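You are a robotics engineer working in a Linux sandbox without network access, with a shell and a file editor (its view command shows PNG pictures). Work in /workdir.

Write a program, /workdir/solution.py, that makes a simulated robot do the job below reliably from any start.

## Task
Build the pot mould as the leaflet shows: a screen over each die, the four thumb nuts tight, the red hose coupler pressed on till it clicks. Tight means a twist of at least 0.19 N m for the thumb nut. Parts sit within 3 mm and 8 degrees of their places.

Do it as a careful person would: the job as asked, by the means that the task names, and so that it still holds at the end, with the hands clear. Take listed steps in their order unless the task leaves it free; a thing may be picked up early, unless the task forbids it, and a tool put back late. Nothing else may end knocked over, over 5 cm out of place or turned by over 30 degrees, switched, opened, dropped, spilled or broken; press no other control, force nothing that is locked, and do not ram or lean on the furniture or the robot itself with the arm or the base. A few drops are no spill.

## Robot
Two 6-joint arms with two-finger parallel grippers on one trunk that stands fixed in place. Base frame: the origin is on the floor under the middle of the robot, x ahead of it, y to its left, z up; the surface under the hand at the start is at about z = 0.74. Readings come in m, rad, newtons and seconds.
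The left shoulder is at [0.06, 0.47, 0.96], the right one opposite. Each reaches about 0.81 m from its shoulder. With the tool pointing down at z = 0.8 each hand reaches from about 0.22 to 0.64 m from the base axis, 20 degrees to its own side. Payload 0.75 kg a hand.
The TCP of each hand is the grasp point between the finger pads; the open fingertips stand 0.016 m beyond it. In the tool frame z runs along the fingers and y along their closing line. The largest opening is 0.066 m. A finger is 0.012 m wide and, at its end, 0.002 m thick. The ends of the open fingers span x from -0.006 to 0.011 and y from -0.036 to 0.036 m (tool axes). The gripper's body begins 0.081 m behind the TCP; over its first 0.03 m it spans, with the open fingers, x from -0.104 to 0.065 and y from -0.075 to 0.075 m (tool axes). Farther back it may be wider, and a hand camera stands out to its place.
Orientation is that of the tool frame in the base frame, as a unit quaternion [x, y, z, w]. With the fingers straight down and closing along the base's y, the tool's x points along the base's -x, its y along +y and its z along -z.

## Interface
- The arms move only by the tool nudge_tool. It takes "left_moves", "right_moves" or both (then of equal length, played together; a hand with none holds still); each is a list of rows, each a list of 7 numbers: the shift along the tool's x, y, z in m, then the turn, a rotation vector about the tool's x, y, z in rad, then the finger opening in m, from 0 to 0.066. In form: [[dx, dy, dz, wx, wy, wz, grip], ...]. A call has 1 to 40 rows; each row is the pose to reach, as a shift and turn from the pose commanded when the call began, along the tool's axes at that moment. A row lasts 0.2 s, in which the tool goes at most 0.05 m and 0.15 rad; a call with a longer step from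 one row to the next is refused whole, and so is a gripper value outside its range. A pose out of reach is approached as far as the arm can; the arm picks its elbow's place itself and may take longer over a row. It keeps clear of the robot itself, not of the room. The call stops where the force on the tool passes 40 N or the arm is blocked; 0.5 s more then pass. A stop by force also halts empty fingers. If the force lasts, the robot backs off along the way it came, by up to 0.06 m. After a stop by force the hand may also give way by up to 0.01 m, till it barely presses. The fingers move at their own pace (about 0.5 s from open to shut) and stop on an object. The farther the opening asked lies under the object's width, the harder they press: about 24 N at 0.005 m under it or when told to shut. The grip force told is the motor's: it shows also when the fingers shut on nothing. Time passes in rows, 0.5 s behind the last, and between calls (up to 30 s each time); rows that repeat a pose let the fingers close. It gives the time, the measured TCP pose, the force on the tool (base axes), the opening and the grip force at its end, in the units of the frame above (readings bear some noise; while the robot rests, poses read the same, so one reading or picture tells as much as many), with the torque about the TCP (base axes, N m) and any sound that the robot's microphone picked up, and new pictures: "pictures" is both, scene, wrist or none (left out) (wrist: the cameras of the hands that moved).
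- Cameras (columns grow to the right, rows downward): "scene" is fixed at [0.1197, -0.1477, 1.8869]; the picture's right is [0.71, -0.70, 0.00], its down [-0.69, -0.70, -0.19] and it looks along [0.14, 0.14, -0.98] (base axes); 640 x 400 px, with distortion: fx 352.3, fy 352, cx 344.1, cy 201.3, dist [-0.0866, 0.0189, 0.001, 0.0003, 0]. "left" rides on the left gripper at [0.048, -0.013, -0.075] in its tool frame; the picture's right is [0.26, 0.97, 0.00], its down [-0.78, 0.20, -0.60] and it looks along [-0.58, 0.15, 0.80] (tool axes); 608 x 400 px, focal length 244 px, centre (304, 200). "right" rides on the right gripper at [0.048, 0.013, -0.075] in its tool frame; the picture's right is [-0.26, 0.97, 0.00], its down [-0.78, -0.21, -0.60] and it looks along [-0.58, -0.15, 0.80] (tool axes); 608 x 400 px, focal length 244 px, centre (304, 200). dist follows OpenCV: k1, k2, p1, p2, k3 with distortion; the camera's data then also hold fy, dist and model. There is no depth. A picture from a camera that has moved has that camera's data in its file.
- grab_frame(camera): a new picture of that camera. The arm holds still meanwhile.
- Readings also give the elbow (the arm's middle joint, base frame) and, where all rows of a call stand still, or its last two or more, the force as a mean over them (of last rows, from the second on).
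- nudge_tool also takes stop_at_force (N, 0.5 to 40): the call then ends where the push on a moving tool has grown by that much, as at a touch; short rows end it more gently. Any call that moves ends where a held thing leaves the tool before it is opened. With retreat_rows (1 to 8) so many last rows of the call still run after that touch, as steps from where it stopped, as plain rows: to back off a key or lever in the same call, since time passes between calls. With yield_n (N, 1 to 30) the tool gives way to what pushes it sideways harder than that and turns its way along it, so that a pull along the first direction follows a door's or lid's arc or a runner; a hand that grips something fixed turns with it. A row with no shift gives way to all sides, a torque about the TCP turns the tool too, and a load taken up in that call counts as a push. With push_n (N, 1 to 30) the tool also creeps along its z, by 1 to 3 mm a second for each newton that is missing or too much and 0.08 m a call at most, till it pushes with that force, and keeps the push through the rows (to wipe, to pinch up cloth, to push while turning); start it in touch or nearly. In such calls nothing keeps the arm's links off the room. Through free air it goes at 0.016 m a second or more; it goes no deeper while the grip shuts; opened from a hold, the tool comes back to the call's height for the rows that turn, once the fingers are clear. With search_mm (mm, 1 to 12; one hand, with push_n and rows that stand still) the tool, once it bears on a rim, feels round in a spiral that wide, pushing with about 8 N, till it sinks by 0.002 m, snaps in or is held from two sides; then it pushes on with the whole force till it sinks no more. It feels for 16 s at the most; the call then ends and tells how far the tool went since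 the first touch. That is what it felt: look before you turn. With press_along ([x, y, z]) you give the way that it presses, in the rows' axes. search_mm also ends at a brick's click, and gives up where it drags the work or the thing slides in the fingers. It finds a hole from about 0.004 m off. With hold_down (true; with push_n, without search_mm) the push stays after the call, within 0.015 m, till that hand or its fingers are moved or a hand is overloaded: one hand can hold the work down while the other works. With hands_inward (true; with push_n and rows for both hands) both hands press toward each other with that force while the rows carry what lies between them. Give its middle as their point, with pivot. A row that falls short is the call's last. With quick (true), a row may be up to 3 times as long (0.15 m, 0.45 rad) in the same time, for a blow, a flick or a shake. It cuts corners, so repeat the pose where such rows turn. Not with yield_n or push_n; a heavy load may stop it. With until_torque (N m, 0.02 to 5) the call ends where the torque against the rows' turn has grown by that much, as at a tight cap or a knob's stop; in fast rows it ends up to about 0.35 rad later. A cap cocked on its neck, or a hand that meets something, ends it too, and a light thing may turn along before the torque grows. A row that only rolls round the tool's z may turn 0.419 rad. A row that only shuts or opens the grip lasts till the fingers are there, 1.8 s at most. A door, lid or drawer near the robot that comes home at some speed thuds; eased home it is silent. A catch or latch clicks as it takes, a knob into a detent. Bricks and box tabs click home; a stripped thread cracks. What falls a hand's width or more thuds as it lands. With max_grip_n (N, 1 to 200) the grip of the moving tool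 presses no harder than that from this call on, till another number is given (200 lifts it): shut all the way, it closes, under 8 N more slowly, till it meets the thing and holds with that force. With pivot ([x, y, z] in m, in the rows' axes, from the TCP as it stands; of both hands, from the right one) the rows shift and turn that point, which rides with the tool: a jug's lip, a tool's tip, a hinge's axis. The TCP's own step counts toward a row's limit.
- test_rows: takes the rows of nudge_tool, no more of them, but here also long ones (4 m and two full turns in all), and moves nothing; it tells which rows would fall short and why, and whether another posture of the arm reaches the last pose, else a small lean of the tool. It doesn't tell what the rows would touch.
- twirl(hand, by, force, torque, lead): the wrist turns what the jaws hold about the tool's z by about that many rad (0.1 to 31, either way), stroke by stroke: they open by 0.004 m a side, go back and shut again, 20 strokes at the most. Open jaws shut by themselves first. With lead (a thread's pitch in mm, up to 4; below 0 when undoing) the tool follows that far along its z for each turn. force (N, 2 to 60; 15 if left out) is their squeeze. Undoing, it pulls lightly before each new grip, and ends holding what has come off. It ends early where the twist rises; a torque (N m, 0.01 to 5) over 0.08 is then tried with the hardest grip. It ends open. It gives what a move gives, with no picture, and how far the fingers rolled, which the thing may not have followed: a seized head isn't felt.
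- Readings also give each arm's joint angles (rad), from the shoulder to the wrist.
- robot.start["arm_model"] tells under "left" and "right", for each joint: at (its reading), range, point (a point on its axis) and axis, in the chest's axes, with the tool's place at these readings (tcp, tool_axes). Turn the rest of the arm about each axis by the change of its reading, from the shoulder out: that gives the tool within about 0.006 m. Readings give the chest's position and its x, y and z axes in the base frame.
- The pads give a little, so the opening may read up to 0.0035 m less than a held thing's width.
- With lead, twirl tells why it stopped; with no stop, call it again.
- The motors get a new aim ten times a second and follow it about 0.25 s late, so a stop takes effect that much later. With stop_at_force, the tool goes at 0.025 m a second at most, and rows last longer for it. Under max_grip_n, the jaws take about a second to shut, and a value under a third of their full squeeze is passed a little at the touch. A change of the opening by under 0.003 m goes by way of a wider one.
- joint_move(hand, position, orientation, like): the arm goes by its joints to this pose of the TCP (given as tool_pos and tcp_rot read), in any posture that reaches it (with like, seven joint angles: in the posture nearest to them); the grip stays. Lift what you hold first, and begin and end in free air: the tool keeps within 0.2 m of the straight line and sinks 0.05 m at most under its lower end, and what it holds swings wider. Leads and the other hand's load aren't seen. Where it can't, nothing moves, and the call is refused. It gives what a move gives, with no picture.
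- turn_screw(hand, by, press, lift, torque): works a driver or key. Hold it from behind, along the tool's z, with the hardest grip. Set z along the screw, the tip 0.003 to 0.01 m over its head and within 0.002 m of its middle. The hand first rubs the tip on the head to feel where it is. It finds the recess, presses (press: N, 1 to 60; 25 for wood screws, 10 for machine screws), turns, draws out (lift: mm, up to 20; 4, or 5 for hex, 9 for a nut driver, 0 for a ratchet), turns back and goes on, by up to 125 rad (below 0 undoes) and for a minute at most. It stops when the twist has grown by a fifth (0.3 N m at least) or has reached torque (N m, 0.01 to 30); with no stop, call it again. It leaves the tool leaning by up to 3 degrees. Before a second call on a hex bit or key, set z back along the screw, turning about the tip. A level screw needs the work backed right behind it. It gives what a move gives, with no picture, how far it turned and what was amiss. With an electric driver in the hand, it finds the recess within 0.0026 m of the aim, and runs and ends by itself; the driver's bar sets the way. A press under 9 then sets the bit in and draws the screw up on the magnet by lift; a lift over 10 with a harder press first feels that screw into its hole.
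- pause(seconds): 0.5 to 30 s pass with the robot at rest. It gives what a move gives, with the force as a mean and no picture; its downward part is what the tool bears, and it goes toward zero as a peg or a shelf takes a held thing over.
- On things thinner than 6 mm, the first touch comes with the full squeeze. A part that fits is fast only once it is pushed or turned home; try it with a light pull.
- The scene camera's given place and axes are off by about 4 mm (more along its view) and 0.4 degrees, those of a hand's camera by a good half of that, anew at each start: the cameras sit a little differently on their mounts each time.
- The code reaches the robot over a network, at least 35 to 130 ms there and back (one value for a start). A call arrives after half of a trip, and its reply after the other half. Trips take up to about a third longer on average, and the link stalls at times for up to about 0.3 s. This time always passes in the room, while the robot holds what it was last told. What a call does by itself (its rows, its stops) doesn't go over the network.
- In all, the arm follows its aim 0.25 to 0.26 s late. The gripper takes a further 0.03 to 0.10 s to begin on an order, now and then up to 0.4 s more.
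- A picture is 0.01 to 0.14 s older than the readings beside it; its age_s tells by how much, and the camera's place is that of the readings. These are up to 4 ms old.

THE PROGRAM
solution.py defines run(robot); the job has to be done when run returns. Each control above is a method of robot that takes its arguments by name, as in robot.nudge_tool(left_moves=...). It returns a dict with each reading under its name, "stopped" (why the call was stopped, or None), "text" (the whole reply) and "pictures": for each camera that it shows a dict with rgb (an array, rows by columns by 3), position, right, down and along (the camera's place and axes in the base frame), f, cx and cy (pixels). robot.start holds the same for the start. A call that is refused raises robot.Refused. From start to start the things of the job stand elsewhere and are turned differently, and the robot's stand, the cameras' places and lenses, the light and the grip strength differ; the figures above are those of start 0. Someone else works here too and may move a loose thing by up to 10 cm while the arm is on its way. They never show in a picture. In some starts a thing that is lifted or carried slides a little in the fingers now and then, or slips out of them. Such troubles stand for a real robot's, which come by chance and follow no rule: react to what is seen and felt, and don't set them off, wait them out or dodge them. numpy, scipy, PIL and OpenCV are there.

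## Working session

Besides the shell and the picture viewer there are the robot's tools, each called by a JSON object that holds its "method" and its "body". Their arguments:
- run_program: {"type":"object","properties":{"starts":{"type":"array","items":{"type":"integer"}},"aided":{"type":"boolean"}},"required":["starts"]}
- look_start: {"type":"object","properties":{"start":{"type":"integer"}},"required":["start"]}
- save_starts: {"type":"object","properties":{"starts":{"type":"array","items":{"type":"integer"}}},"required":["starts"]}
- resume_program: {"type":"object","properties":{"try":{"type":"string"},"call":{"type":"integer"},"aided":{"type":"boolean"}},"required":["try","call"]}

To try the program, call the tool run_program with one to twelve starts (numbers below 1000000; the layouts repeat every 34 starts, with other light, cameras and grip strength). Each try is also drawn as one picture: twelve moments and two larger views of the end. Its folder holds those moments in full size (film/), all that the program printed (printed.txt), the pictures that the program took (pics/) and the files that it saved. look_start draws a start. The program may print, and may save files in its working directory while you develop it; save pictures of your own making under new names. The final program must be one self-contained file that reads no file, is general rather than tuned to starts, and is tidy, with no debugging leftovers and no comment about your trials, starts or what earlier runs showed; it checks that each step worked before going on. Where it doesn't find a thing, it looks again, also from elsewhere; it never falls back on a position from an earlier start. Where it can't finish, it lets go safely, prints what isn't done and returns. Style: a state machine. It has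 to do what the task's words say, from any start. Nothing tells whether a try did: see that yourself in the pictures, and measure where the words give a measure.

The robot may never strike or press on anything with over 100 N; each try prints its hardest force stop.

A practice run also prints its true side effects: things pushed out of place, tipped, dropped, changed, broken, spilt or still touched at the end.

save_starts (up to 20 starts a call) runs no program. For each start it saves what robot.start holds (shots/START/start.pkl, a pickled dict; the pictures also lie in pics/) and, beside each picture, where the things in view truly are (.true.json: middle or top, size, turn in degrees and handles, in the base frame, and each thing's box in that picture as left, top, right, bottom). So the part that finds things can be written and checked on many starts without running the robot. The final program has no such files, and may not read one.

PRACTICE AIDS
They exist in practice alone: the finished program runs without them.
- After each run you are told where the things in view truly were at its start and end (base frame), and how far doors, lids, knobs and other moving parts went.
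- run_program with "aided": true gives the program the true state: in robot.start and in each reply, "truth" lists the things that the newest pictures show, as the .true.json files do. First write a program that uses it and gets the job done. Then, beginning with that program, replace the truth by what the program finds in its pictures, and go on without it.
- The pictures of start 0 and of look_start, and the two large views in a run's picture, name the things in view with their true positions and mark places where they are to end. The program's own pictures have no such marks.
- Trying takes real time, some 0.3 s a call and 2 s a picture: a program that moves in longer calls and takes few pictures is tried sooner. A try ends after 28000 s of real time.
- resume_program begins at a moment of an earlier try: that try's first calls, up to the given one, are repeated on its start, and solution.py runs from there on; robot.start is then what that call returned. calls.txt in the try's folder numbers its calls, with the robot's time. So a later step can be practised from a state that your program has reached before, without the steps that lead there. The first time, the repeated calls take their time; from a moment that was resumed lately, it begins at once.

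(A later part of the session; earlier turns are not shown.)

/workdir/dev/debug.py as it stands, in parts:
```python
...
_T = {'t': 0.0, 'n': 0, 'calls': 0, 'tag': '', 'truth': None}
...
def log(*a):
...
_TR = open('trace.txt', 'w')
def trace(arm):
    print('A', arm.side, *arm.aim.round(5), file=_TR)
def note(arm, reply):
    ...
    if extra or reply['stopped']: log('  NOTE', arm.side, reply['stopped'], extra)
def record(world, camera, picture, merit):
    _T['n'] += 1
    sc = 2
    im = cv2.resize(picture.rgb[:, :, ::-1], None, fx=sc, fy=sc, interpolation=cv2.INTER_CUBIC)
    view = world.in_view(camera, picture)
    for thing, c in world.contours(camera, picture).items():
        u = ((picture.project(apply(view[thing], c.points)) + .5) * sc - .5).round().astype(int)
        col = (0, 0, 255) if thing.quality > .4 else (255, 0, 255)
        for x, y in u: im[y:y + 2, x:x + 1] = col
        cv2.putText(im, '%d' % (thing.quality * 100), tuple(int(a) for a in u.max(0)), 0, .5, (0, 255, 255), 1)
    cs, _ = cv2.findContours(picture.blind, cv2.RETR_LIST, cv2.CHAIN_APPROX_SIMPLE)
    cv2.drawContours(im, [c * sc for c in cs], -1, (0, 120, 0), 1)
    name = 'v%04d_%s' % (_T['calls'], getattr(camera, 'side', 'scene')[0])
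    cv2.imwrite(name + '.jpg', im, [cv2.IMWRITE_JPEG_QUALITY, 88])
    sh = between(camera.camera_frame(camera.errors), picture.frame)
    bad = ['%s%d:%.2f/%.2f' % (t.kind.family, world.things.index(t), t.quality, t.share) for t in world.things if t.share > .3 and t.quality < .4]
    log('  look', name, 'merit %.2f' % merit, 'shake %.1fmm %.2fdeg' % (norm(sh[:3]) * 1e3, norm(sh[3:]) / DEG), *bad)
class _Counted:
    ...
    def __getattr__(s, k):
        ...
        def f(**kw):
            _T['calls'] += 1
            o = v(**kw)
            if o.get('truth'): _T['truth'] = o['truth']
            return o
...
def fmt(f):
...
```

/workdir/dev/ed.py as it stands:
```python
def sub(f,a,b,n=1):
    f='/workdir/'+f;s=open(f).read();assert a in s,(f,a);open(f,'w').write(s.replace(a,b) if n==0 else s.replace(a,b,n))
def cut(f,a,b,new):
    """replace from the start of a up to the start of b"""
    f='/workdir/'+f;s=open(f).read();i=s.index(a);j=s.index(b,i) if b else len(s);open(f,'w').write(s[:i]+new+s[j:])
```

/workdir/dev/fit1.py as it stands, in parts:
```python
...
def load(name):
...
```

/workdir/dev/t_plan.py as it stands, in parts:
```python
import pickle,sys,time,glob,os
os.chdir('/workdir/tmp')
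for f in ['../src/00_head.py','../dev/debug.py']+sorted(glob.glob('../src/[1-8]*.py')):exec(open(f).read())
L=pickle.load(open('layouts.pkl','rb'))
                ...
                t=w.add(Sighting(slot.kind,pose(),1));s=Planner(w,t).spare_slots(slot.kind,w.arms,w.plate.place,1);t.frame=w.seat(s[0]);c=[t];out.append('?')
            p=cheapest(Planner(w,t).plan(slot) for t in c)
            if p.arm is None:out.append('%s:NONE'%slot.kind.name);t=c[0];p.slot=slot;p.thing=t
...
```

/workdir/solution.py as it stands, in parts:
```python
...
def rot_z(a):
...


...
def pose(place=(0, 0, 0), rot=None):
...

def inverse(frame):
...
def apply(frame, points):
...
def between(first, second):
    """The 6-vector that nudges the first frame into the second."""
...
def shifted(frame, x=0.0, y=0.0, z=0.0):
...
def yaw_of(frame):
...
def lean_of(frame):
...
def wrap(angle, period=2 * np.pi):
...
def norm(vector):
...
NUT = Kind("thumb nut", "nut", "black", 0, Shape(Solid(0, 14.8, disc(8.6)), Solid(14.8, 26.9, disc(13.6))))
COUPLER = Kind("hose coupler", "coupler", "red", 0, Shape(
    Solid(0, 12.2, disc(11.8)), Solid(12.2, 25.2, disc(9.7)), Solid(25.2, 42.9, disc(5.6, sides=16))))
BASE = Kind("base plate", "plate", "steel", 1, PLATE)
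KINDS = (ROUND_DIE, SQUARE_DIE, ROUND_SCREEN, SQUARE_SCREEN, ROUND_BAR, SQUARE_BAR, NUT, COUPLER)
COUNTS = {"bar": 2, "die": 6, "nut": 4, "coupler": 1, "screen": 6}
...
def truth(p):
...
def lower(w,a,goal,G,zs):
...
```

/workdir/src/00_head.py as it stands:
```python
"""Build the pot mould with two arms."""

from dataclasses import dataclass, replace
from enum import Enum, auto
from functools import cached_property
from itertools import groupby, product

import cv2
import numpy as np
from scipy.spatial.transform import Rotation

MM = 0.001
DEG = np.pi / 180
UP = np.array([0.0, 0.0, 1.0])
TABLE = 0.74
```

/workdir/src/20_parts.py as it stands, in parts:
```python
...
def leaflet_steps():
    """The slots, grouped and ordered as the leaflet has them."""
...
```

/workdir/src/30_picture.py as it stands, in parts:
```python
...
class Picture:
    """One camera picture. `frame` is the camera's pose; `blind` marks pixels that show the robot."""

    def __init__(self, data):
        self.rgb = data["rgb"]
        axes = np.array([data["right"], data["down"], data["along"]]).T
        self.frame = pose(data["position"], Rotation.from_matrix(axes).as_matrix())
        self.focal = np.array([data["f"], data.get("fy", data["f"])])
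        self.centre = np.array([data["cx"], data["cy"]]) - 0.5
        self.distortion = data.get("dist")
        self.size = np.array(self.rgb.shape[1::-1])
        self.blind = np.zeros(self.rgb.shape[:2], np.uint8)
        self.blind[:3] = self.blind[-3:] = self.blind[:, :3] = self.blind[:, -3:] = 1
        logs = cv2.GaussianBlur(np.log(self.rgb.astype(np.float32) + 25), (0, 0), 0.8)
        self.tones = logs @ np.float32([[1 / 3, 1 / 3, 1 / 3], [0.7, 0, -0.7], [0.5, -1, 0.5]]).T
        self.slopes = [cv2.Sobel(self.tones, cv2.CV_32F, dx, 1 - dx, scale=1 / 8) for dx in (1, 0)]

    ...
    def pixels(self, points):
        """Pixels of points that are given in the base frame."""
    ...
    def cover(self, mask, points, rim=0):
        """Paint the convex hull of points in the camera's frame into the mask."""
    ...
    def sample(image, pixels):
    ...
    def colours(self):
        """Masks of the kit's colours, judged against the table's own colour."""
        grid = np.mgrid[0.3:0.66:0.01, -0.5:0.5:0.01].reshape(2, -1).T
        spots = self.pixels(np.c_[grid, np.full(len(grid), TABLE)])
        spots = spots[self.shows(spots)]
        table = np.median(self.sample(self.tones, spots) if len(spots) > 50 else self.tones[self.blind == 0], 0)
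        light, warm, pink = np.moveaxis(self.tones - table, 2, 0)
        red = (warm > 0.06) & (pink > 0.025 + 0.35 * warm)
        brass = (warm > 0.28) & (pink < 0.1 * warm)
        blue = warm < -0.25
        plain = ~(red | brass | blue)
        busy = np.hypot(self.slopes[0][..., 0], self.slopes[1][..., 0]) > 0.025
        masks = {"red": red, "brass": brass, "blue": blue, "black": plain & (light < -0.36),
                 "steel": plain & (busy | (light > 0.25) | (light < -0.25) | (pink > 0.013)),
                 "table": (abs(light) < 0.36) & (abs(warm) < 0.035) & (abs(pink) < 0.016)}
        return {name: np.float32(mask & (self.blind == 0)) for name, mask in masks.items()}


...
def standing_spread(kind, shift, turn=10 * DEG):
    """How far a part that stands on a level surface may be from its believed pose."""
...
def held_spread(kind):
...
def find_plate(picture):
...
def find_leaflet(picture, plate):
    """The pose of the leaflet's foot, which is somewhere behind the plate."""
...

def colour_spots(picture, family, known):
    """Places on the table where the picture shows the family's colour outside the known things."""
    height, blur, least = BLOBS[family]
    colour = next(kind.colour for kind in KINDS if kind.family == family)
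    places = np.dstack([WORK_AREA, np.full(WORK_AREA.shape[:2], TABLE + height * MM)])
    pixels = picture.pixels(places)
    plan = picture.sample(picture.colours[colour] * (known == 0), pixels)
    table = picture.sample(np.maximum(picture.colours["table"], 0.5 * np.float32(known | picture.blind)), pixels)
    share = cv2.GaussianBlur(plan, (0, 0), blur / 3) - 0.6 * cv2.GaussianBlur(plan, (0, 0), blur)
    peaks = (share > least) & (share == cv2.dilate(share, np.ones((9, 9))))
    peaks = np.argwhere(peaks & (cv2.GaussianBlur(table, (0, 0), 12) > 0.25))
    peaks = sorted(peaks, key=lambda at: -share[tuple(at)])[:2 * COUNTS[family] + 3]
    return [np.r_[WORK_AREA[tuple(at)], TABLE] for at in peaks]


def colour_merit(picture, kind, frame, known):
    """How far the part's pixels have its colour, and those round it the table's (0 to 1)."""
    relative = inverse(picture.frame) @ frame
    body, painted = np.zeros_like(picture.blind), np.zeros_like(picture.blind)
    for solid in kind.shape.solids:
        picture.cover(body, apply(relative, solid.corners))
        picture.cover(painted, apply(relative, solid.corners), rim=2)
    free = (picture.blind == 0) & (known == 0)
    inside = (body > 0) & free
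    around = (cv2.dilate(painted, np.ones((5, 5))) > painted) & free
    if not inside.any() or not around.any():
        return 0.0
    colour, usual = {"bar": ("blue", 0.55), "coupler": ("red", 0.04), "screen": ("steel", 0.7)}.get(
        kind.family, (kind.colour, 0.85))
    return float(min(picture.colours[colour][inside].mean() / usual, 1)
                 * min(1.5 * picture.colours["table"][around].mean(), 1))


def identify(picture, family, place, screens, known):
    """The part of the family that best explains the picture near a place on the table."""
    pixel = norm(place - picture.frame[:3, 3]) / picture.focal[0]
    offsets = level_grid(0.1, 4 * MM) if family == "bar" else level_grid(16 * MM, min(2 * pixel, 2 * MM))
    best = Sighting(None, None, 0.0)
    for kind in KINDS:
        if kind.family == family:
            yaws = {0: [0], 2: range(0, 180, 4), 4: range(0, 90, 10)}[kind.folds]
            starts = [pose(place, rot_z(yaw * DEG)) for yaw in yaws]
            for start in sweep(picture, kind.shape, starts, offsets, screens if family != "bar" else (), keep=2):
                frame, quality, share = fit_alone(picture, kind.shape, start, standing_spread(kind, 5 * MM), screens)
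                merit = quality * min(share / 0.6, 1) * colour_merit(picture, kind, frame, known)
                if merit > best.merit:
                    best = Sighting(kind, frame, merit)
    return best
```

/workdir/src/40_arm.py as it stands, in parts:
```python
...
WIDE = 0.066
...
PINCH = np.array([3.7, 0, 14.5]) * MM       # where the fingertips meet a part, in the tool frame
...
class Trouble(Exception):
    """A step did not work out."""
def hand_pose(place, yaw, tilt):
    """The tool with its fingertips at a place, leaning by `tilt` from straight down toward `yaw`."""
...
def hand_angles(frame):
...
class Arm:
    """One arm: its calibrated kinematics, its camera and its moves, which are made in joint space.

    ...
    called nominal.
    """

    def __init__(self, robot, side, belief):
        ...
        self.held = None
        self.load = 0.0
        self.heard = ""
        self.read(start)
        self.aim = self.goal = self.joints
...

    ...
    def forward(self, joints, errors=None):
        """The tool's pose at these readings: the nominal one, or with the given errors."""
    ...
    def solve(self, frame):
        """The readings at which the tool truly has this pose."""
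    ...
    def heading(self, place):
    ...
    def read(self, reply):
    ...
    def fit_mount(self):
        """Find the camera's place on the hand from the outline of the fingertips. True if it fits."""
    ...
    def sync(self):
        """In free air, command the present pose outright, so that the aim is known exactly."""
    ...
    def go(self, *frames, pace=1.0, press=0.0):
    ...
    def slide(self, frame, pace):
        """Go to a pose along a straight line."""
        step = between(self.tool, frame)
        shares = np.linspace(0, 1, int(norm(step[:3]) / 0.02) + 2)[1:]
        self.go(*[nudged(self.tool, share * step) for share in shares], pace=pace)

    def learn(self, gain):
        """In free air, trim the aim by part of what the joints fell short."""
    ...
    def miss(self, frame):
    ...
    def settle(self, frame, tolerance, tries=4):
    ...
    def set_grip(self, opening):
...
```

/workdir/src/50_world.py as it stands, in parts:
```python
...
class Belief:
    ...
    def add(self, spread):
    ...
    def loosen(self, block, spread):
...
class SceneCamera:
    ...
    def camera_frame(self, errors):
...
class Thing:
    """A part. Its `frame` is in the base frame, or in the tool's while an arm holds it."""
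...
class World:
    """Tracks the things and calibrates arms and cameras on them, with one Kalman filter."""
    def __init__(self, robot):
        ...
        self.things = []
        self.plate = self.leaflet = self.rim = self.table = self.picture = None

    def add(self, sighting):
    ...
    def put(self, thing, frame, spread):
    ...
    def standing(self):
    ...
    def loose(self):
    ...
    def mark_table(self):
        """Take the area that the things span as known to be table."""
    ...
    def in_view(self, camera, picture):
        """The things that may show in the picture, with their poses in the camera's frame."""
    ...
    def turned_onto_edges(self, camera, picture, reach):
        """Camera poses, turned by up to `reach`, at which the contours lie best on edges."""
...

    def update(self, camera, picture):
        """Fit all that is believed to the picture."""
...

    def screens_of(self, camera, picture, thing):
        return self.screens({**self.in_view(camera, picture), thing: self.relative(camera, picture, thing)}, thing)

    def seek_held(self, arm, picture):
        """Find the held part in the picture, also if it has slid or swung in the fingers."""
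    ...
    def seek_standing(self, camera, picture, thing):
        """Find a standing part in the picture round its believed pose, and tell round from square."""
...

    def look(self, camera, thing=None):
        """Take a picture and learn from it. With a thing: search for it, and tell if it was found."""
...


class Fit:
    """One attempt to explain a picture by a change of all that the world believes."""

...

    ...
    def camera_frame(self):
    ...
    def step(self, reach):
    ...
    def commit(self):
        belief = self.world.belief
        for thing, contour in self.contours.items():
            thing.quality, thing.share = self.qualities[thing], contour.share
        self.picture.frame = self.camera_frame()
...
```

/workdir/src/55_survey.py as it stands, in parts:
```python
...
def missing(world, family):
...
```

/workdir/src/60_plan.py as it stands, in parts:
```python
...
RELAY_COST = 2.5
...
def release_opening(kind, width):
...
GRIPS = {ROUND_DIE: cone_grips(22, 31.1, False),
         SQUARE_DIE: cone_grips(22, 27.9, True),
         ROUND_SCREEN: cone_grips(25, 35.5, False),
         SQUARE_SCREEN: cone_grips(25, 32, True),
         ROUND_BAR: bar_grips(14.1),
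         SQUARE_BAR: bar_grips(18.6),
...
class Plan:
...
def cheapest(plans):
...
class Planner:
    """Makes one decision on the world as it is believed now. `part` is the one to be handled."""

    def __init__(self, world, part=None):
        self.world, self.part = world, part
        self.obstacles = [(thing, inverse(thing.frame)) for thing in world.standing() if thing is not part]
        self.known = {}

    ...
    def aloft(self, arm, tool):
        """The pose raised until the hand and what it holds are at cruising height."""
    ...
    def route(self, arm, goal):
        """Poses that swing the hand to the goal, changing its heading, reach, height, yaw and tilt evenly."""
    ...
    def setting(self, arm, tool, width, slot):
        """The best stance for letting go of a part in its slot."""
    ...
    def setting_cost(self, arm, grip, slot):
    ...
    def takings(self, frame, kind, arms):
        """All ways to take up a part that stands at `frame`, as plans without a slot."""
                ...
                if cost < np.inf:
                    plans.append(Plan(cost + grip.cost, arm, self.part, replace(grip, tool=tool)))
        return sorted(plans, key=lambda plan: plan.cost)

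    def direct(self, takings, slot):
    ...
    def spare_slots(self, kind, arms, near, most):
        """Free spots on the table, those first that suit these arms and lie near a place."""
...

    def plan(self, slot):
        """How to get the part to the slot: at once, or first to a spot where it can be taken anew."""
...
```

```bash
cd /workdir && PYTHONPATH=dev python3 - <<'E'
from ed import *
f='src/30_picture.py'
sub(f,'''"""One camera picture. `frame` is the camera's pose; `blind` marks pixels that show the robot."""''','''"""A picture with its camera's `frame`. `blind` marks pixels of the robot, `known` those of known things."""''')
sub(f,"        logs = cv2","        self.known = np.zeros_like(self.blind)\n        logs = cv2")
cut(f,"        grid = np.mgrid[0.3:0.66","        light, warm",'''        grid = np.mgrid[0.3:0.66:0.01, -0.5:0.5:0.01].reshape(2, -1).T
        spots = self.pixels(np.c_[grid, np.full(len(grid), TABLE)])
        spots = spots[self.sample(self.blind | self.known, spots) == 0]
        table = np.median(self.sample(self.tones, spots) if len(spots) > 50 else self.tones[self.blind == 0], 0)
''')
sub(f,"def colour_spots(picture, family, known)","def colour_spots(picture, family)")
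sub(f,"* (known == 0), pixels)","* (picture.known == 0), pixels)")
sub(f,'''    table = picture.sample(np.maximum(picture.colours["table"], 0.5 * np.float32(known | picture.blind)), pixels)''','''    hidden = np.float32(picture.known | picture.blind)
    table = picture.sample(np.maximum(picture.colours["table"], 0.5 * hidden), pixels)''')
sub(f,"colour_merit(picture, kind, frame, known)","colour_merit(picture, kind, frame)",0)
sub(f,"& (known == 0)","& (picture.known == 0)")
sub(f,"place, screens, known):","place, screens):")
f='src/40_arm.py'
sub(f,"        self.load = 0.0\n","        self.load = 0.0\n        self.parked = False\n")
sub(f,"int(norm(step[:3]) / 0.02) + 2)","int(max(norm(step[:3]) / 0.02, norm(step[3:]) / 0.12)) + 2)")
f='src/50_world.py'
sub(f,"< 0.3\n","< 0.25\n")
cut(f,"    def look(self","class Fit",'''    def missing(self, family):
        return COUNTS[family] - sum(thing.kind.family == family for thing in self.things)

    def forget(self, thing, place):
        """Give up a part that is not where it was believed to be; `place` is where to look first."""
        log("FORGET", thing.kind.name, place)
        self.things.remove(thing)
        self.traces[thing.kind.family] = place

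    def review(self, camera, picture):
        """Check the loose parts nearby whose kind is not sure or that did not show. True if any was found."""
        found = False
        for thing in self.loose():
            near = norm(thing.place - picture.frame[:3, 3]) < 0.25 + 0.1 * (thing.quality < 0.2)
            if near and thing.share > 0.6 and (thing.quality < Fit.GOOD or not thing.sure):
                if self.seek_standing(camera, picture, thing):
                    found = True
                elif thing.quality < 0.3:
                    self.forget(thing, thing.place)
        return found

    def discover(self, camera, picture):
        """Add the parts that the picture shows on the table and that are not known. True if there are any."""
        count = len(self.things)
        for family in filter(self.missing, COUNTS):
            view = self.in_view(camera, picture)
            for thing, relative in view.items():
                for solid in thing.kind.shape.solids:
                    picture.cover(picture.known, apply(relative, solid.corners), rim=1)
            sightings = [identify(picture, family, spot, self.screens(view)) for spot in colour_spots(picture, family)
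                         if camera is self.scene or norm(spot - picture.frame[:3, 3]) < 0.5]
            for sighting in sorted(sightings, key=lambda sighting: -sighting.merit):
                if sighting.merit < (0.36 if camera is self.scene else 0.45) or not self.missing(family):
                    break
                if all(norm(sighting.frame[:3, 3] - thing.place) > (0.05 if family == "bar" else 0.022)
                       for thing in self.standing()):
                    self.add(sighting)
                    log("found", sighting.kind.name, fmt(sighting.frame), "%.2f" % sighting.merit)
        return len(self.things) > count

    def look(self, camera, thing=None):
        """Take a picture and learn from it. With a thing: search for it, and tell if it was found."""
        picture = camera.picture()
        found = thing is not None and (self.seek_held(camera, picture) if thing is camera.held
                                       else self.seek_standing(camera, picture, thing))
        self.update(camera, picture)
        if self.turn_doubt(camera) < 0.3 * DEG:
            reviewed = camera is not self.scene and self.review(camera, picture)
            if self.discover(camera, picture) or reviewed:
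                self.update(camera, picture)
        record(self, camera, picture)
        return found


''')
cut(f,"    def update(self","    def screens_of",'''    def camera_rates(self, camera):
        """How the camera's pose changes with each entry of the belief."""
        frame = camera.camera_frame(camera.errors)
        rates = np.zeros((6, len(self.belief.covariance)))
        for index, unit in zip(camera.block, np.eye(len(camera.block))):
            rates[:, index] = between(frame, camera.camera_frame(camera.errors + 1e-5 * unit)) / 1e-5
        return rates

    def turn_doubt(self, camera):
        """How far the camera may be turned from its believed pose, seen from the plate."""
        frame = camera.camera_frame(camera.errors)
        rates = self.camera_rates(camera)[3:]
        rates[:, self.plate.block[3:]] -= frame[:3, :3].T @ self.plate.frame[:3, :3]
        return np.sqrt(np.linalg.eigvalsh(rates @ self.belief.covariance @ rates.T)[-1])

    def update(self, camera, picture):
        """Fit all that is believed to the picture."""
        for thing in self.things:
            thing.quality = thing.share = 0.0
        frame = picture.frame = camera.camera_frame(camera.errors)
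        covariance, rates, doubt = self.belief.covariance, self.camera_rates(camera), self.turn_doubt(camera)
        starts = [frame]
        if doubt > 0.6 * DEG and camera is not self.scene:
            starts += self.turned_onto_edges(camera, picture, min(3 * doubt, 10 * DEG))
        gain = covariance @ rates.T @ np.linalg.inv(rates @ covariance @ rates.T)
        fits = [Fit(self, camera, picture, rates, gain @ between(frame, start)) for start in starts]
        max(fits, key=lambda fit: fit.merit).commit()

''')
sub(f,"self.table = self.picture = None\n","self.table = None\n        self.traces = {}\n")
sub(f,"        belief = self.world.belief\n        for thing, contour","        belief = self.world.belief\n        trace(None, self.merit)\n        for thing, contour")
f='src/60_plan.py'
sub(f,"cost + grip.cost, arm, self.part","cost + grip.cost + 0.4 * arm.parked, arm, self.part")
sub(f,'''    def __init__(self, world, part=None):
        self.world, self.part = world, part
        self.obstacles = [(thing, inverse(thing.frame)) for thing in world.standing() if thing is not part]
''','''    def __init__(self, world, part=None, as_filled=()):
        self.world, self.part = world, part
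        things = world.standing() + [Thing(slot.kind, world.seat(slot), None) for slot in as_filled]
        self.obstacles = [(thing, inverse(thing.frame)) for thing in things if thing is not part]
''')
cut(f,"    def plan(self",None,'''    def relay(self, takings, slot, best):
        """A plan that puts the part where it can be taken anew for the slot, if one beats the best."""
        for first, second in product(self.world.arms, repeat=2):
            own = [plan for plan in takings if plan.arm is first]
            if not own or own[0].cost + RELAY_COST >= best.cost:
                continue
            least = RELAY_COST + min(grip.cost + self.setting_cost(second, grip, slot) for grip in GRIPS[slot.kind])
            if own[0].cost + least >= best.cost:
                continue
            for spare in self.spare_slots(slot.kind, (first, second), self.part.place, 8):
                leg = self.direct(own, spare)
                if leg.cost + least < best.cost:
                    rest = self.direct(self.takings(self.world.seat(spare), slot.kind, [second]), slot)
                    best = cheapest([best, replace(leg, cost=leg.cost + RELAY_COST + rest.cost)])
        return best

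    @cached_property
    def own_takings(self):
        return self.takings(self.part.frame, self.part.kind, self.world.arms)

    def plan(self, slot, due):
        """How to get the part on its way to the slot; one that is not yet due stays on the table."""
        return self.relay(self.own_takings, slot, self.direct(self.own_takings, slot) if due else Plan())


''')
sub('dev/t_plan.py','.plan(slot)','.plan(slot,True)')
f='dev/debug.py'
sub(f,"def trace(arm):\n","def trace(arm, merit=0):\n    if arm is None:\n        _T['merit'] = merit; return\n")
sub(f,"def record(world, camera, picture, merit):\n","def record(world, camera, picture):\n    merit = _T.get('merit', 0)\n")
sub(f,"sh = between(camera.camera_frame(camera.errors), picture.frame)","sh = camera.errors[-6:]\n    _pickle.dump((picture.frame, getattr(camera, 'mount', None), getattr(camera, 'opening', None), [(t.kind.name, t.frame, t is camera.held) for t in world.things]), open(name + '.pkl', 'wb'))")
sub(f,"            if o.get('truth')","            _T['t'] = o.get('time_s', _T['t'])\n            if o.get('truth')")
open('/workdir/'+f,'a').write('''def truth(p, r=.03):
    T = _T['truth'] or []
    if isinstance(T, dict): T = T['things']
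    return [(t['name'], t['centre'], t['yaw'], t['tilt'], t['foot_top_z']) for t in T if norm((np.array(t['centre']) - p)[:2]) < r] or ''
def st(a): return 'F %s M %s open %.1f sq %.0f' % (a.force.round(0), a.moment, a.opening * 1e3, a.squeeze)
class _P(_pickle.Pickler):
    def persistent_id(s, o):
        if isinstance(o, _Counted): return 'robot'
        if isinstance(o, Kind): return o.name
        if isinstance(o, type) and globals().get(o.__name__) is o: return 'class ' + o.__name__
def checkpoint(job):
    with open('job%04d.pkl' % _T['calls'], 'wb') as f: _P(f).dump(job)
def restore(robot, path):
    class U(_pickle.Unpickler):
        def persistent_load(s, k):
            return robot if k == 'robot' else globals()[k[6:]] if k.startswith('class ') else next(x for x in KINDS + (BASE,) if x.name == k)
    _T['calls'] = int(path[-8:-4])
    return U(open(path, 'rb')).load()


''')
E
rm src/55_survey.py
cat > src/90_job.py <<'E'
# ---------------------------------------------------------------------------------------------
# The job
# ---------------------------------------------------------------------------------------------

THREAD = 1.25 * MM / (2 * np.pi)    # how far a nut sinks per rad
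TIGHT = 0.23                        # twist above that of a running nut, in N m
MOST_FAILURES = 8                   # for one slot


class State(Enum):
    SURVEY = auto()
    CHOOSE = auto()
    SEARCH = auto()
    LOCATE = auto()
    GRASP = auto()
    CARRY = auto()
    ALIGN = auto()
    INSERT = auto()
    THREAD = auto()
    SCREW = auto()
    PRESS = auto()
    RELEASE = auto()
    RECOVER = auto()
    INSPECT = auto()
    GIVE_UP = auto()
    FINISH = auto()
    DONE = auto()


class Job:
    """The state machine. Each state is the method of the same name, which returns the next state."""

    def __init__(self, robot):
        self.robot = robot
        self.world = World(robot)
        self.steps = leaflet_steps()
        self.state = State.SURVEY
        self.arm = self.world.arms[0]
        self.slot = self.steps[0][0]    # the slot that is due
        self.plan = Plan()
        self.yaw = 0.0                  # of the hand when it sets the part down

    def run(self):
        while self.state is not State.DONE:
            log(self.state.name)
            checkpoint(self) if self.state in (State.CHOOSE, State.CARRY, State.RECOVER, State.SCREW) else None
            try:
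                self.state = getattr(self, self.state.name.lower())()
            except (Trouble, self.robot.Refused) as trouble:
                print(f"{self.state.name.lower()}, {self.slot.kind.name}: {trouble}")
                log("TROUBLE", trouble)
                self.slot.failures += 1
                after = State.RECOVER if self.slot.failures <= MOST_FAILURES else State.GIVE_UP
                self.state = {State.GIVE_UP: State.FINISH, State.FINISH: State.DONE}.get(self.state, after)
        left = [slot.kind.name for slot in self.open_slots()]
        print("Not done: " + ", ".join(left) if left else "The mould is built.")

    def open_slots(self):
        return [slot for step in self.steps for slot in step if not slot.filled]

    # Moves in free air

    def rise(self):
        """Lift the hand to cruising height, at first straight up."""
        arm = self.arm
        goal = Planner(self.world).aloft(arm, arm.tool)
        climb = goal[2, 3] - arm.tool[2, 3]
        if climb > 6 * MM:
            arm.go(*[shifted(arm.tool, z=share * min(climb, 0.04)) for share in (0.3, 0.6, 1)], goal, pace=0.4)

    def travel(self, tool):
        """Bring the hand over a pose, at cruising height or higher."""
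        arm, planner = self.arm, Planner(self.world)
        self.rise()
        if not arm.synced:
            arm.sync()
        arm.trim, arm.parked = np.zeros(6), False
        arm.go(*planner.route(arm, planner.aloft(arm, tool)), pace=0.7 if arm.held else 1.0)

    def park(self):
        arm = self.arm
        if not arm.parked:
            self.travel(arm.forward(np.array([arm.sign, -0.45, 1.9, 0, 1.6, 0])))
            arm.parked = True

    def use(self, arm):
        """Work with this arm, once the other one is out of the way."""
        if arm is not self.arm:
            self.park()
            self.arm = arm

    def overlook(self, place, turn=0, tilt=-15, height=0.14, arm=None):
        """Bring a hand's camera over a place, and give that arm."""
        self.use(arm or min(self.world.arms, key=lambda arm: norm(arm.shoulder - place) + 0.1 * arm.parked))
        self.rise()
        yaw = self.arm.heading(place) + turn * DEG
        self.arm.grip = WIDE
        self.travel(hand_pose(np.r_[place[:2], TABLE + height] - 0.04 * rot_z(yaw)[:, 0], yaw, tilt * DEG))
        return self.arm

    def viewpoints(self, places):
        """Yield cameras: over each of the places, then over the whole table."""
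        for place in places:
            for turn in (0, 50, -50):
                yield self.overlook(place, turn)
        self.park()
        yield self.world.scene
        for sign, (x, y) in product((1, -1), ((0.35, 0.5), (0.6, 0.45), (0.62, 0.12), (0.42, 0.28), (0.3, 0.1))):
            yield self.overlook(np.array([x, sign * y, TABLE]))

    # The held part

    def above(self, height, yaw=None):
        """The tool's pose that holds the part this far above its seat."""
        part, seat = self.arm.held, shifted(self.world.seat(self.plan.slot), z=height)
        turn = (self.yaw if yaw is None else yaw) - hand_angles(seat @ inverse(part.frame))[0]
        if part.kind.folds:
            turn -= wrap(turn, 2 * np.pi / part.kind.folds)
        return seat @ pose(rot=rot_z(turn)) @ inverse(part.frame)

    def offset(self):
        """Where the held part's foot is from its seat."""
        return (self.arm.tool @ self.arm.held.frame - self.world.seat(self.plan.slot))[:3, 3]

    def watch_held(self):
        """Make sure that the part is still in the hand, and see how it sits there."""
        if self.arm.opening < 5 * MM or not self.world.look(self.arm, self.arm.held):
            raise Trouble("it is not in the hand as it was")

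    def wiggle(self, height, radius, press):
        """Press the part down lightly while leading it round a small circle."""
        tool, axis = self.above(height), pose(self.world.seat(self.plan.slot)[:3, 3])
        sway = min(0.7 * radius / self.arm.held.kind.radius, 3 * DEG)
        circle = [axis @ pose(radius * rot_z(a)[:, 0], rot_z(sway * np.sin(3 * a))) @ inverse(axis) @ tool
                  for a in np.linspace(0, 2.5 * np.pi, 16 if radius else 0)]
        self.arm.go(*circle, tool, pace=0.1, press=press)
        log("  wiggle", radius, self.offset() * 1e3, st(self.arm))

    def let_go(self, frame):
        """Open the fingers a little; the part is believed to come to rest at `frame`."""
        arm, part = self.arm, self.arm.held
        arm.load = 0.0
        arm.held = None
        self.world.put(part, frame, held_spread(part.kind))
        arm.set_grip(release_opening(part.kind, arm.opening))

    def sits_right(self, part, slot):
        """Did the last picture show the part in the slot?"""
        seen = inverse(self.world.seat(slot)) @ part.frame
        turn = wrap(yaw_of(seen), 2 * np.pi / part.kind.folds) if part.kind.folds else 0
        log("  sits", part.kind.name, fmt(seen), "%.2f/%.2f" % (part.quality, part.share), truth(part.place, .01))
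        return part.quality > Fit.GOOD and norm(seen[:3, 3]) < 3 * MM and max(abs(turn), lean_of(seen)) < 7 * DEG

    # States

    def survey(self):
        """Find the plate, the leaflet and the parts, and calibrate both arms on them."""
        world = self.world
        for self.arm in world.arms:
            self.park()
        cameras = self.viewpoints([])
        while not world.plate:
            camera = next(cameras, None)
            if camera is None:
                print("The base plate is not to be seen.")
                return State.FINISH
            sighting = find_plate(camera.picture())
            log("plate", sighting.merit)
            if sighting.merit > 0.3:
                world.plate = world.add(sighting)
        world.leaflet = find_leaflet(world.scene.picture(), world.plate.frame)
        world.look(world.scene)
        for arm in world.arms[::-1]:
            mounted = False
            for turn, tilt, height in ((0, 10, 0.17), (-80, 0, 0.13), (0, 30, 0.12), (80, 0, 0.13), (150, -20, 0.13)):
                self.overlook(world.plate.place, turn, tilt, height, arm)
                mounted = mounted or arm.fit_mount()
                world.look(arm)
            log("calibrated", world.turn_doubt(arm) / DEG, arm.errors * 1e3)
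            if world.turn_doubt(arm) > 0.3 * DEG:
                raise Trouble(f"the {arm.side} hand's camera does not find the plate")
        world.mark_table()
        return State.CHOOSE

    def plan_for(self, part):
        due = part.kind is self.slot.kind
        slot = self.slot if due else next((slot for slot in self.open_slots() if slot.kind is part.kind), None)
        plan = Planner(self.world, part).plan(slot, due) if slot else Plan()
        return replace(plan, cost=plan.cost + part.failures)

    def shut_in_later(self, part):
        """Will the part be much harder to reach once the screens stand on the mould?"""
        screens = [slot for slot in self.open_slots() if slot.kind.family == "screen"]
        if not screens or part.kind is self.slot.kind or part.place[0] < self.world.plate.place[0]:
            return False
        later = cheapest(Planner(self.world, part, screens).own_takings).cost
        return later > 3 and later > cheapest(Planner(self.world, part).own_takings).cost + 1.5

    def choose(self):
        """Take the farthest open slot of the step that is due, and the part that gets there best."""
        world, slots = self.world, self.open_slots()
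        if not slots:
            return State.INSPECT
        self.slot = max((slot for slot in slots if slot.kind is slots[0].kind),
                        key=lambda slot: min(norm(world.seat(slot)[:3, 3] - arm.shoulder) for arm in world.arms))
        parts = [part for part in world.loose() if part.kind is self.slot.kind]
        for choice in (filter(self.shut_in_later, world.loose()), parts):
            self.plan = cheapest(map(self.plan_for, choice))
            if self.plan.arm:
                return State.LOCATE
        if not parts:
            return State.SEARCH
        world.look(self.overlook(parts[0].place), parts[0])
        raise Trouble("no arm can take it there")

    def search(self):
        """Look for the part that is due: where it was last seen, among its like, then everywhere."""
        world, kind = self.world, self.slot.kind
        places = [part.place for part in world.loose() if part.kind.family == kind.family]
        if world.missing(kind.family):
            places = [world.traces[kind.family]] if kind.family in world.traces else []
        for camera in self.viewpoints(places):
            world.look(camera)
            if any(part.kind is kind for part in world.loose()):
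                return State.CHOOSE
        self.slot.failures += MOST_FAILURES // 2
        raise Trouble("it is not to be seen")

    def locate(self):
        """Look at the part from above, and plan anew with what is seen."""
        plan, part = self.plan, self.plan.thing
        self.use(plan.arm)
        self.rise()
        self.arm.grip = WIDE
        self.travel(part.frame @ plan.grip.tool)
        if not self.world.look(self.arm, part):
            if part in self.world.things:
                self.world.forget(part, part.place)
            raise Trouble("it is not where it was")
        self.plan = self.plan_for(part)
        return State.GRASP if part.kind is plan.slot.kind and self.plan.arm is self.arm else State.CHOOSE

    def grasp(self):
        arm, world, part, grip = self.arm, self.world, self.plan.thing, self.plan.grip
        log("  plan", part.kind.name, fmt(part.frame), arm.side, "cost %.1f tilt %.0f" % (self.plan.cost, hand_angles(grip.tool)[1] / DEG), apply(grip.tool, PINCH) * 1e3, "to", fmt(self.plan.slot.frame), arm.solve(part.frame @ grip.tool))
        before = part.frame
        top = apply(part.frame, part.kind.shape.corners)[:, 2].max() - apply(part.frame @ grip.tool, PINCH)[2]
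        arm.grip = grip.opening
        self.travel(part.frame @ grip.tool)
        arm.settle(shifted(part.frame @ grip.tool, z=top + 20 * MM), 2 * MM)
        if not world.look(arm, part) or part.kind is not self.plan.slot.kind or (
                abs(between(before, part.frame)) > [8 * MM] * 3 + [8 * DEG] * 3).any():
            raise Trouble("it is not as it seemed from above")
        tool = part.frame @ grip.tool
        arm.settle(shifted(tool, z=top + 9 * MM), 1.2 * MM)
        arm.slide(tool, 0.15)
        if norm(arm.miss(tool)) > 5 * MM:
            raise Trouble("the fingers do not get round it")
        if norm(arm.miss(tool)) > 1.2 * MM:
            arm.learn(0.5)
            arm.settle(tool, 1 * MM, tries=2)
        arm.set_grip(0)
        log("  shut", arm.miss(tool) * 1e3, st(arm), truth(part.place))
        if not -7 * MM < arm.opening - grip.width < 7 * MM:
            raise Trouble("the fingers did not close on it")
        arm.held, arm.load = part, part.kind.weight
        world.put(part, inverse(arm.tool) @ part.frame, held_spread(part.kind) * (1, 1, 0.4, 1, 1, 1))
        self.rise()
        return State.CARRY

    def carry(self):
        """Bring the part over its slot, or to a free spot if it cannot go there as it is held."""
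        arm, world, part = self.arm, self.world, self.arm.held
        self.watch_held()
        planner, slot = Planner(world, part), self.plan.slot
        cost, tool = planner.setting(arm, inverse(part.frame), arm.opening, slot)
        if cost == np.inf:
            self.plan.slot = slot = planner.resting_slot(arm)
            cost, tool = planner.setting(arm, inverse(part.frame), arm.opening, slot)
        tool = world.seat(slot) @ tool
        self.yaw, tilt = hand_angles(tool)
        if part.kind is NUT and not slot.spare:
            stroke = planner.stroke(arm, apply(tool, PINCH), tilt, release_opening(NUT, arm.opening))
            self.yaw = stroke[len(stroke) // 6] if stroke else self.yaw
        log("  carry cost %.1f yaw %.0f tilt %.0f" % (cost, self.yaw / DEG, tilt / DEG), arm.solve(self.above(0)), st(arm))
        self.travel(self.above(0))
        return State.ALIGN

    def align(self):
        """Come down to just above the slot's mouth, watching the part and the plate together."""
        arm, slot = self.arm, self.plan.slot
        self.watch_held()
        for height in (slot.entry + 14 * MM, slot.mouth + 7 * MM):
            arm.settle(self.above(height), 1.5 * MM)
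            if height < slot.mouth + 10 * MM or slot.entry > slot.mouth:
                self.watch_held()
        arm.settle(self.above(slot.mouth + 3.5 * MM), 0.6 * MM, tries=5)
        log("  over", self.offset() * 1e3, st(arm), truth(self.world.seat(slot)[:3, 3], .01))
        arm.heard = ""
        return State.THREAD if slot.kind is NUT and not slot.spare else State.INSERT

    def insert(self):
        """Feel the part into the slot's mouth and down onto its seat."""
        slot = self.plan.slot
        if not slot.spare:
            for radius in np.array([0, 1.5, 2.5, 4]) * MM:
                self.wiggle(slot.mouth - 2 * MM, radius, 2.5)
                if self.offset()[2] < slot.mouth - 3 * MM and norm(self.offset()[:2]) < 6 * MM:
                    break
            else:
                raise Trouble("it does not go in")
            if slot.kind is COUPLER:
                return State.PRESS
        for radius in np.array([0, 1.5, 2.5]) * MM:
            self.wiggle(slot.drop, radius, 0 if slot.drop else 1.5 + radius / MM)
            if self.offset()[2] < 1.3 * slot.drop + 2 * MM or slot.spare:
                return State.RELEASE
        raise Trouble("it does not go down to its seat")

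    def thread(self):
        """Start the nut on its stud with the grip that brought it, and try it with a light pull."""
        arm, slot = self.arm, self.plan.slot
        height = slot.mouth - 1.3 * MM
        for radius in (0, 1.5 * MM):
            self.wiggle(height, radius, 3)
        stroke = Planner(self.world, arm.held).stroke(
            arm, apply(arm.tool, PINCH), hand_angles(arm.tool)[1], release_opening(NUT, arm.opening))
        yaws = [self.yaw] + [yaw for yaw in stroke if yaw < self.yaw]
        tools = [self.above(height - THREAD * (self.yaw - yaw), yaw) for yaw in yaws]
        arm.go(*tools, press=3)
        turned = self.offset()
        log("  turned", (self.yaw - yaws[-1]) / DEG, turned * 1e3, st(arm))
        arm.go(shifted(tools[-1], z=2 * MM), press=-3)
        log("  pulled", self.offset() * 1e3, st(arm))
        if self.offset()[2] > turned[2] + 3 * MM:
            raise Trouble("its thread has not caught")
        arm.go(tools[-1])
        self.let_go(shifted(self.world.seat(slot), z=turned[2]))
        self.plan.thing.slot = slot
        return State.SCREW

    def screw(self):
        """Turn the nut down, stroke by stroke, until it is on the bar and the twist has risen."""
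        arm, world, nut, slot = self.arm, self.world, self.plan.thing, self.plan.slot
        planner, opening = Planner(world, nut), 0.04
        head = apply(world.seat(slot), (0, 0, 20 * MM))
        strokes = {tilt * DEG: planner.stroke(arm, head, tilt * DEG, opening) for tilt in (18, 26, 34, 42)}
        tilt, yaws = max(strokes.items(), key=lambda item: min(len(item[1]), 20))
        twists = []
        for _ in range(60):
            world.belief.loosen(nut.block, np.array([0.2, 0.2, 1.0, 0, 0, 0]) * MM)
            world.look(arm)
            seat = world.seat(slot)[:3, 3]
            height = nut.place[2] - seat[2]
            log("  nut", (nut.place - seat) * 1e3, "%.2f" % nut.quality, truth(seat, .01))
            if nut.quality < 0.25:
                raise Trouble("it is no longer on its stud")
            if len(twists) > 3 and min(twists[-2:]) - np.median(twists[:-2]) > TIGHT:
                if height > 2.5 * MM:
                    raise Trouble("it has jammed")
                return State.RELEASE
            head = seat + (height + 19.5 * MM) * UP
            arm.slide(hand_pose(head, yaws[-1], tilt), 0.5)
            arm.go(*[hand_pose(head, yaw, tilt) for yaw in yaws[::-1]])
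            if norm(arm.miss(hand_pose(head, yaws[0], tilt))) > 1.5 * MM:
                arm.settle(hand_pose(head, yaws[0], tilt), 1.2 * MM, tries=2)
            arm.set_grip(0)
            arm.go(*[hand_pose(head - THREAD * (yaws[0] - yaw) * UP, yaw, tilt) for yaw in yaws])
            twists.append(arm.moment[2])
            log("  stroke", len(yaws), tilt / DEG, (apply(arm.tool, PINCH) - head) * 1e3, st(arm))
            arm.set_grip(opening)
            if height < 1.2 * MM and len(twists) * (yaws[0] - yaws[-1]) * THREAD > 14 * MM:
                return State.RELEASE
        raise Trouble("it does not get tight")

    def press(self):
        """Press the coupler down, harder and harder, until it clicks."""
        arm = self.arm
        for force in range(5, 33, 3):
            if "click" in arm.heard:
                return State.RELEASE
            self.wiggle(max(self.offset()[2] - 1 * MM, 0), 0, force)
        raise Trouble("it does not click")

    def release(self):
        """Let go, draw back, and check that the part sits right."""
        arm, world, part, slot = self.arm, self.world, self.plan.thing, self.plan.slot
        if arm.held:
            if not slot.drop:
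                arm.go(self.above(self.offset()[2]), press=arm.load)
            self.let_go(world.seat(slot))
        arm.slide(shifted(arm.tool, z=0.035), 0.3)
        if slot.spare:
            world.put(part, world.seat(slot), standing_spread(part.kind, 3 * MM))
            world.look(arm)
            return State.CHOOSE
        part.slot = slot
        for other in world.things:
            if other.slot:
                world.belief.loosen(other.block, standing_spread(other.kind, 0.2 * MM, 0.3 * DEG))
        world.look(arm)
        if not self.sits_right(part, slot):
            log("  DOUBT")
        slot.filled = True
        return State.CHOOSE

    def recover(self):
        """Get the hand free, and go on with the part or without it."""
        arm, part = self.arm, self.arm.held
        if self.plan.thing:
            self.plan.thing.failures += 1
        if part and arm.opening < 5 * MM:
            self.world.forget(part, apply(arm.tool, PINCH))
            arm.held, arm.load = None, 0.0
        if not arm.held and arm.grip == 0:
            arm.set_grip(arm.opening + 10 * MM)
        self.rise()
        if self.world.table is None:
            return State.SURVEY
        if not arm.held:
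            return State.CHOOSE
        if part.failures % 3 == 0:
            self.plan.slot = Planner(self.world, part).resting_slot(arm)
        return State.CARRY

    def inspect(self):
        return State.FINISH

    def give_up(self):
        return State.FINISH

    def finish(self):
        self.park()
        return State.DONE


def run(robot):
    robot = _Counted(robot)
    Job(robot).run()
E
PYTHONPATH=dev python3 - <<'E'
from ed import *
sub('src/60_plan.py','''    def relay(''','''    def resting_slot(self, arm):
        """A free spot where the arm can put down what it holds."""
        slots = self.spare_slots(self.part.kind, [arm], arm.tool[:3, 3], 12)
        costs = [self.setting(arm, inverse(self.part.frame), arm.opening, slot)[0] for slot in slots]
        if min(costs, default=np.inf) == np.inf:
            raise Trouble("there is no place to put it down")
        return slots[np.argmin(costs)]

    def relay(''')
sub('src/50_world.py',"        if self.turn_doubt(camera) < 0.3 * DEG:","        if camera is self.scene or self.turn_doubt(camera) < 0.3 * DEG:")
E
cat > dev/exp8.py <<'E'


def run(robot):
    robot=_Counted(robot);j=Job(robot);S=j.steps
    j.steps=[S[0][1:2],S[1][1:2],S[2][1:2],S[3][1:2],S[4],S[5],S[6][:1],S[7]]
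    j.run()
E
cat > dev/build.sh <<'E'
#!/bin/bash
# build.sh [experiment.py]: development build
cd /workdir
cat src/00_head.py dev/debug.py src/[1-9]*.py "$@" > solution.py
(cd tmp; python3 -c "exec(open('../solution.py').read())")
E
dev/build.sh dev/exp8.py; python3 -m pyflakes solution.py 2>&1 | head
```

```text
python3.13: No module named pyflakes
```

{"method": "run_program", "body": {"starts": [0,3,10], "aided": true}}

```text
start 0: the program ran to its end; ended at 1199 s after 779 calls; force stops 0; side effects: pm coupler is still touched; picture: runs/018_start0/film.png
truly, at the start (base frame, m): round die middle [0.597, 0.214, 0.757], turned -51.0 degrees; round screen middle [0.287, -0.46, 0.758], turned -173.0 degrees; round die middle [0.383, 0.383, 0.757], turned 14.0 degrees; round screen middle [0.456, -0.393, 0.758], turned -97.0 degrees; round die middle [0.273, 0.328, 0.757], turned -56.0 degrees; round screen middle [0.369, -0.38, 0.758], turned 140.0 degrees; round-hole clamp bar middle [0.595, 0.442, 0.745], turned -138.0 degrees; square die middle [0.473, 0.249, 0.757], turned -3.0 degrees; square screen middle [0.356, -0.195, 0.758], turned 74.0 degrees; square die middle [0.348, 0.555, 0.757], turned -160.0 degrees; square screen middle [0.276, -0.222, 0.758], turned -72.0 degrees; square die middle [0.405, 0.266, 0.757], turned 105.0 degrees; square screen middle [0.276, -0.365, 0.758], turned -99.0 degrees; square-hole clamp bar middle [0.575, -0.225, 0.745], turned -69.0 degrees; thumb nut middle [0.33, 0.239, 0.754], turned -40.0 degrees; thumb nut middle [0.335, 0.06, 0.754], turned 40.0 degrees
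truly, at the end (base frame, m): round screen middle [0.287, -0.46, 0.758], turned -173.0 degrees; round die middle [0.383, 0.383, 0.757], turned 14.0 degrees; round screen middle [0.478, 0.03, 0.791], turned -9.0 degrees; round die middle [0.273, 0.328, 0.757], turned -56.0 degrees; round screen middle [0.369, -0.38, 0.758], turned 140.0 degrees; round-hole clamp bar middle [0.477, 0.03, 0.779], turned 90.0 degrees; square screen middle [0.412, 0.029, 0.79], turned -180.0 degrees; square die middle [0.348, 0.555, 0.757], turned -160.0 degrees; square screen middle [0.276, -0.222, 0.758], turned -72.0 degrees; square die middle [0.405, 0.266, 0.757], turned 105.0 degrees; square screen middle [0.276, -0.365, 0.758], turned -99.0 degrees; square-hole clamp bar middle [0.413, 0.03, 0.779], turned -90.0 degrees; thumb nut middle [0.33, 0.239, 0.754], turned -40.0 degrees; thumb nut middle [0.335, 0.06, 0.754], turned 40.0 degrees; thumb nut middle [0.477, 0.146, 0.796], turned 36.0 degrees; thumb nut middle [0.572, 0.086, 0.754], turned 32.0 degrees
grasp, thumb nut: it is not as it seemed from above
press, hose coupler: it does not click
press, hose coupler: it does not click
press, hose coupler: it does not click
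press, hose coupler: it does not click
press, hose coupler: it does not click
press, hose coupler: it does not click
press, hose coupler: it does not click
press, hose coupler: it does not click
press, hose coupler: it does not click
Not done: hose coupler

start 3: the program ran to its end; ended at 1074 s after 731 calls; force stops 0; side effects: pm coupler is still touched; picture: runs/018_start3/film.png
truly, at the start (base frame, m): round die middle [0.373, 0.092, 0.757], turned -51.0 degrees; round screen middle [0.481, -0.217, 0.758], turned -153.0 degrees; round die middle [0.444, 0.326, 0.757], turned -83.0 degrees; round screen middle [0.374, -0.313, 0.758], turned 87.0 degrees; round die middle [0.307, 0.5, 0.757], turned 60.0 degrees; round screen middle [0.372, -0.401, 0.758], turned 139.0 degrees; round-hole clamp bar middle [0.558, 0.38, 0.745], turned -84.0 degrees; square die middle [0.385, 0.184, 0.757], turned -108.0 degrees; square screen middle [0.336, -0.231, 0.758], turned -64.0 degrees; square die middle [0.419, 0.562, 0.757], turned -116.0 degrees; square screen middle [0.376, -0.027, 0.758], turned -177.0 degrees; square die middle [0.377, 0.439, 0.757], turned -167.0 degrees; square screen middle [0.374, -0.138, 0.758], turned -104.0 degrees; square-hole clamp bar middle [0.607, -0.263, 0.745], turned 94.0 degrees; thumb nut middle [0.325, 0.383, 0.754], turned -141.0 degrees; thumb nut middle [0.637, 0.313, 0.754], turned 6.0 degrees
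truly, at the end (base frame, m): round screen middle [0.45, -0.173, 0.758], turned -154.0 degrees; round die middle [0.444, 0.326, 0.757], turned -83.0 degrees; round screen middle [0.527, 0.03, 0.791], turned 161.0 degrees; round die middle [0.307, 0.5, 0.757], turned 60.0 degrees; round screen middle [0.372, -0.401, 0.758], turned 139.0 degrees; round-hole clamp bar middle [0.527, 0.031, 0.779], turned -90.0 degrees; square screen middle [0.336, -0.231, 0.758], turned -64.0 degrees; square die middle [0.419, 0.562, 0.757], turned -116.0 degrees; square screen middle [0.463, 0.031, 0.79], turned -179.0 degrees; square die middle [0.377, 0.439, 0.757], turned -167.0 degrees; square screen middle [0.374, -0.138, 0.758], turned -104.0 degrees; square-hole clamp bar middle [0.463, 0.031, 0.779], turned 90.0 degrees; thumb nut middle [0.325, 0.383, 0.754], turned -141.0 degrees; thumb nut middle [0.527, 0.146, 0.796], turned -91.0 degrees; thumb nut middle [0.594, 0.216, 0.754], turned -7.0 degrees; thumb nut middle [0.315, -0.07, 0.754], turned 91.0 degrees
grasp, round screen: it is not as it seemed from above
press, hose coupler: it does not click
press, hose coupler: it does not click
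press, hose coupler: it does not click
press, hose coupler: it does not click
press, hose coupler: it does not click
press, hose coupler: it does not click
press, hose coupler: it does not click
press, hose coupler: it does not click
press, hose coupler: it does not click
Not done: hose coupler

start 10: the program crashed; ended at 316 s after 232 calls; force stops 0; side effects: pm round bar is still touched; picture: runs/018_start10/film.png
truly, at the start (base frame, m): round die middle [0.434, 0.286, 0.757], turned 72.0 degrees; round screen middle [0.496, -0.136, 0.758], turned 24.0 degrees; round die middle [0.36, 0.276, 0.757], turned 55.0 degrees; round screen middle [0.629, -0.133, 0.758], turned 97.0 degrees; round die middle [0.577, 0.293, 0.757], turned 40.0 degrees; round screen middle [0.48, -0.443, 0.758], turned 115.0 degrees; round-hole clamp bar middle [0.672, 0.262, 0.745], turned 92.0 degrees; square die middle [0.6, 0.207, 0.757], turned -133.0 degrees; square screen middle [0.423, -0.058, 0.758], turned -2.0 degrees; square die middle [0.493, 0.378, 0.757], turned -145.0 degrees; square screen middle [0.388, -0.155, 0.758], turned -94.0 degrees; square die middle [0.506, 0.454, 0.757], turned 115.0 degrees; square screen middle [0.573, -0.258, 0.758], turned -51.0 degrees; square-hole clamp bar middle [0.752, -0.305, 0.745], turned 136.0 degrees; thumb nut middle [0.431, 0.103, 0.754], turned -89.0 degrees; thumb nut middle [0.516, 0.252, 0.754], turned -108.0 degrees
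truly, at the end (base frame, m): round die middle [0.434, 0.286, 0.757], turned 72.0 degrees; round screen middle [0.577, 0.03, 0.79], turned -5.0 degrees; round die middle [0.36, 0.276, 0.757], turned 55.0 degrees; round screen middle [0.629, -0.133, 0.758], turned 97.0 degrees; round screen middle [0.48, -0.443, 0.758], turned 115.0 degrees; round-hole clamp bar middle [0.628, 0.273, 0.842], turned 110.0 degrees; square screen middle [0.513, 0.029, 0.79], turned 90.0 degrees; square die middle [0.493, 0.378, 0.757], turned -145.0 degrees; square screen middle [0.388, -0.155, 0.758], turned -94.0 degrees; square die middle [0.506, 0.454, 0.757], turned 115.0 degrees; square screen middle [0.573, -0.258, 0.758], turned -51.0 degrees; square-hole clamp bar middle [0.752, -0.305, 0.745], turned 136.0 degrees; thumb nut middle [0.431, 0.103, 0.754], turned -89.0 degrees; thumb nut middle [0.516, 0.252, 0.754], turned -108.0 degrees; thumb nut middle [0.471, -0.203, 0.754], turned -94.0 degrees; thumb nut middle [0.366, 0.173, 0.754], turned 18.0 degrees
Traceback (most recent call last):
  File "solution.py", line 1968, in run
    j.run()
    ~~~~~^^
  File "solution.py", line 1571, in run
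    self.state = getattr(self, self.state.name.lower())()
                 ~~~~~~~~~~~~~~~~~~~~~~~~~~~~~~~~~~~~~~^^
  File "solution.py", line 1797, in carry
    self.watch_held()
    ~~~~~~~~~~~~~~~^^
  File "solution.py", line 1650, in watch_held
    if self.arm.opening < 5 * MM or not self.world.look(self.arm, self.arm.held):
                                        ~~~~~~~~~~~~~~~^^^^^^^^^^^^^^^^^^^^^^^^^
  File "solution.py", line 1165, in look
    found = thing is not None and (self.seek_held(camera, picture) if thing is camera.held
                                   ~~~~~~~~~~~~~~^^^^^^^^^^^^^^^^^
  File "solution.py", line 1094, in seek_held
    fits = [fit_alone(picture, shape, start, spread) for start in sweep(picture, shape, starts, offsets, keep=3)]
                                                                  ~~~~~^^^^^^^^^^^^^^^^^^^^^^^^^^^^^^^^^^^^^^^^^
  File "solution.py", line 543, in sweep
    contour = Contour(picture, shape, inverse(picture.frame) @ frame, screens, most=110)
  File "solution.py", line 465, in __init__
    keep = np.flatnonzero((points[:, 2] > 0.02) & picture.shows(pixels))
                                                  ~~~~~~~~~~~~~^^^^^^^^
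  File "solution.py", line 425, in shows
    return self.sample(self.blind, pixels) == 0
           ~~~~~~~~~~~^^^^^^^^^^^^^^^^^^^^
  File "solution.py", line 421, in sample
    values = cv2.remap(image, grid, None, cv2.INTER_LINEAR, borderMode=cv2.BORDER_REPLICATE)
cv2.error: OpenCV(4.12.0) /io/opencv/modules/imgproc/src/imgwarp.cpp:1703: error: (-215:Assertion failed) !_map1.empty() in function 'remap'
```

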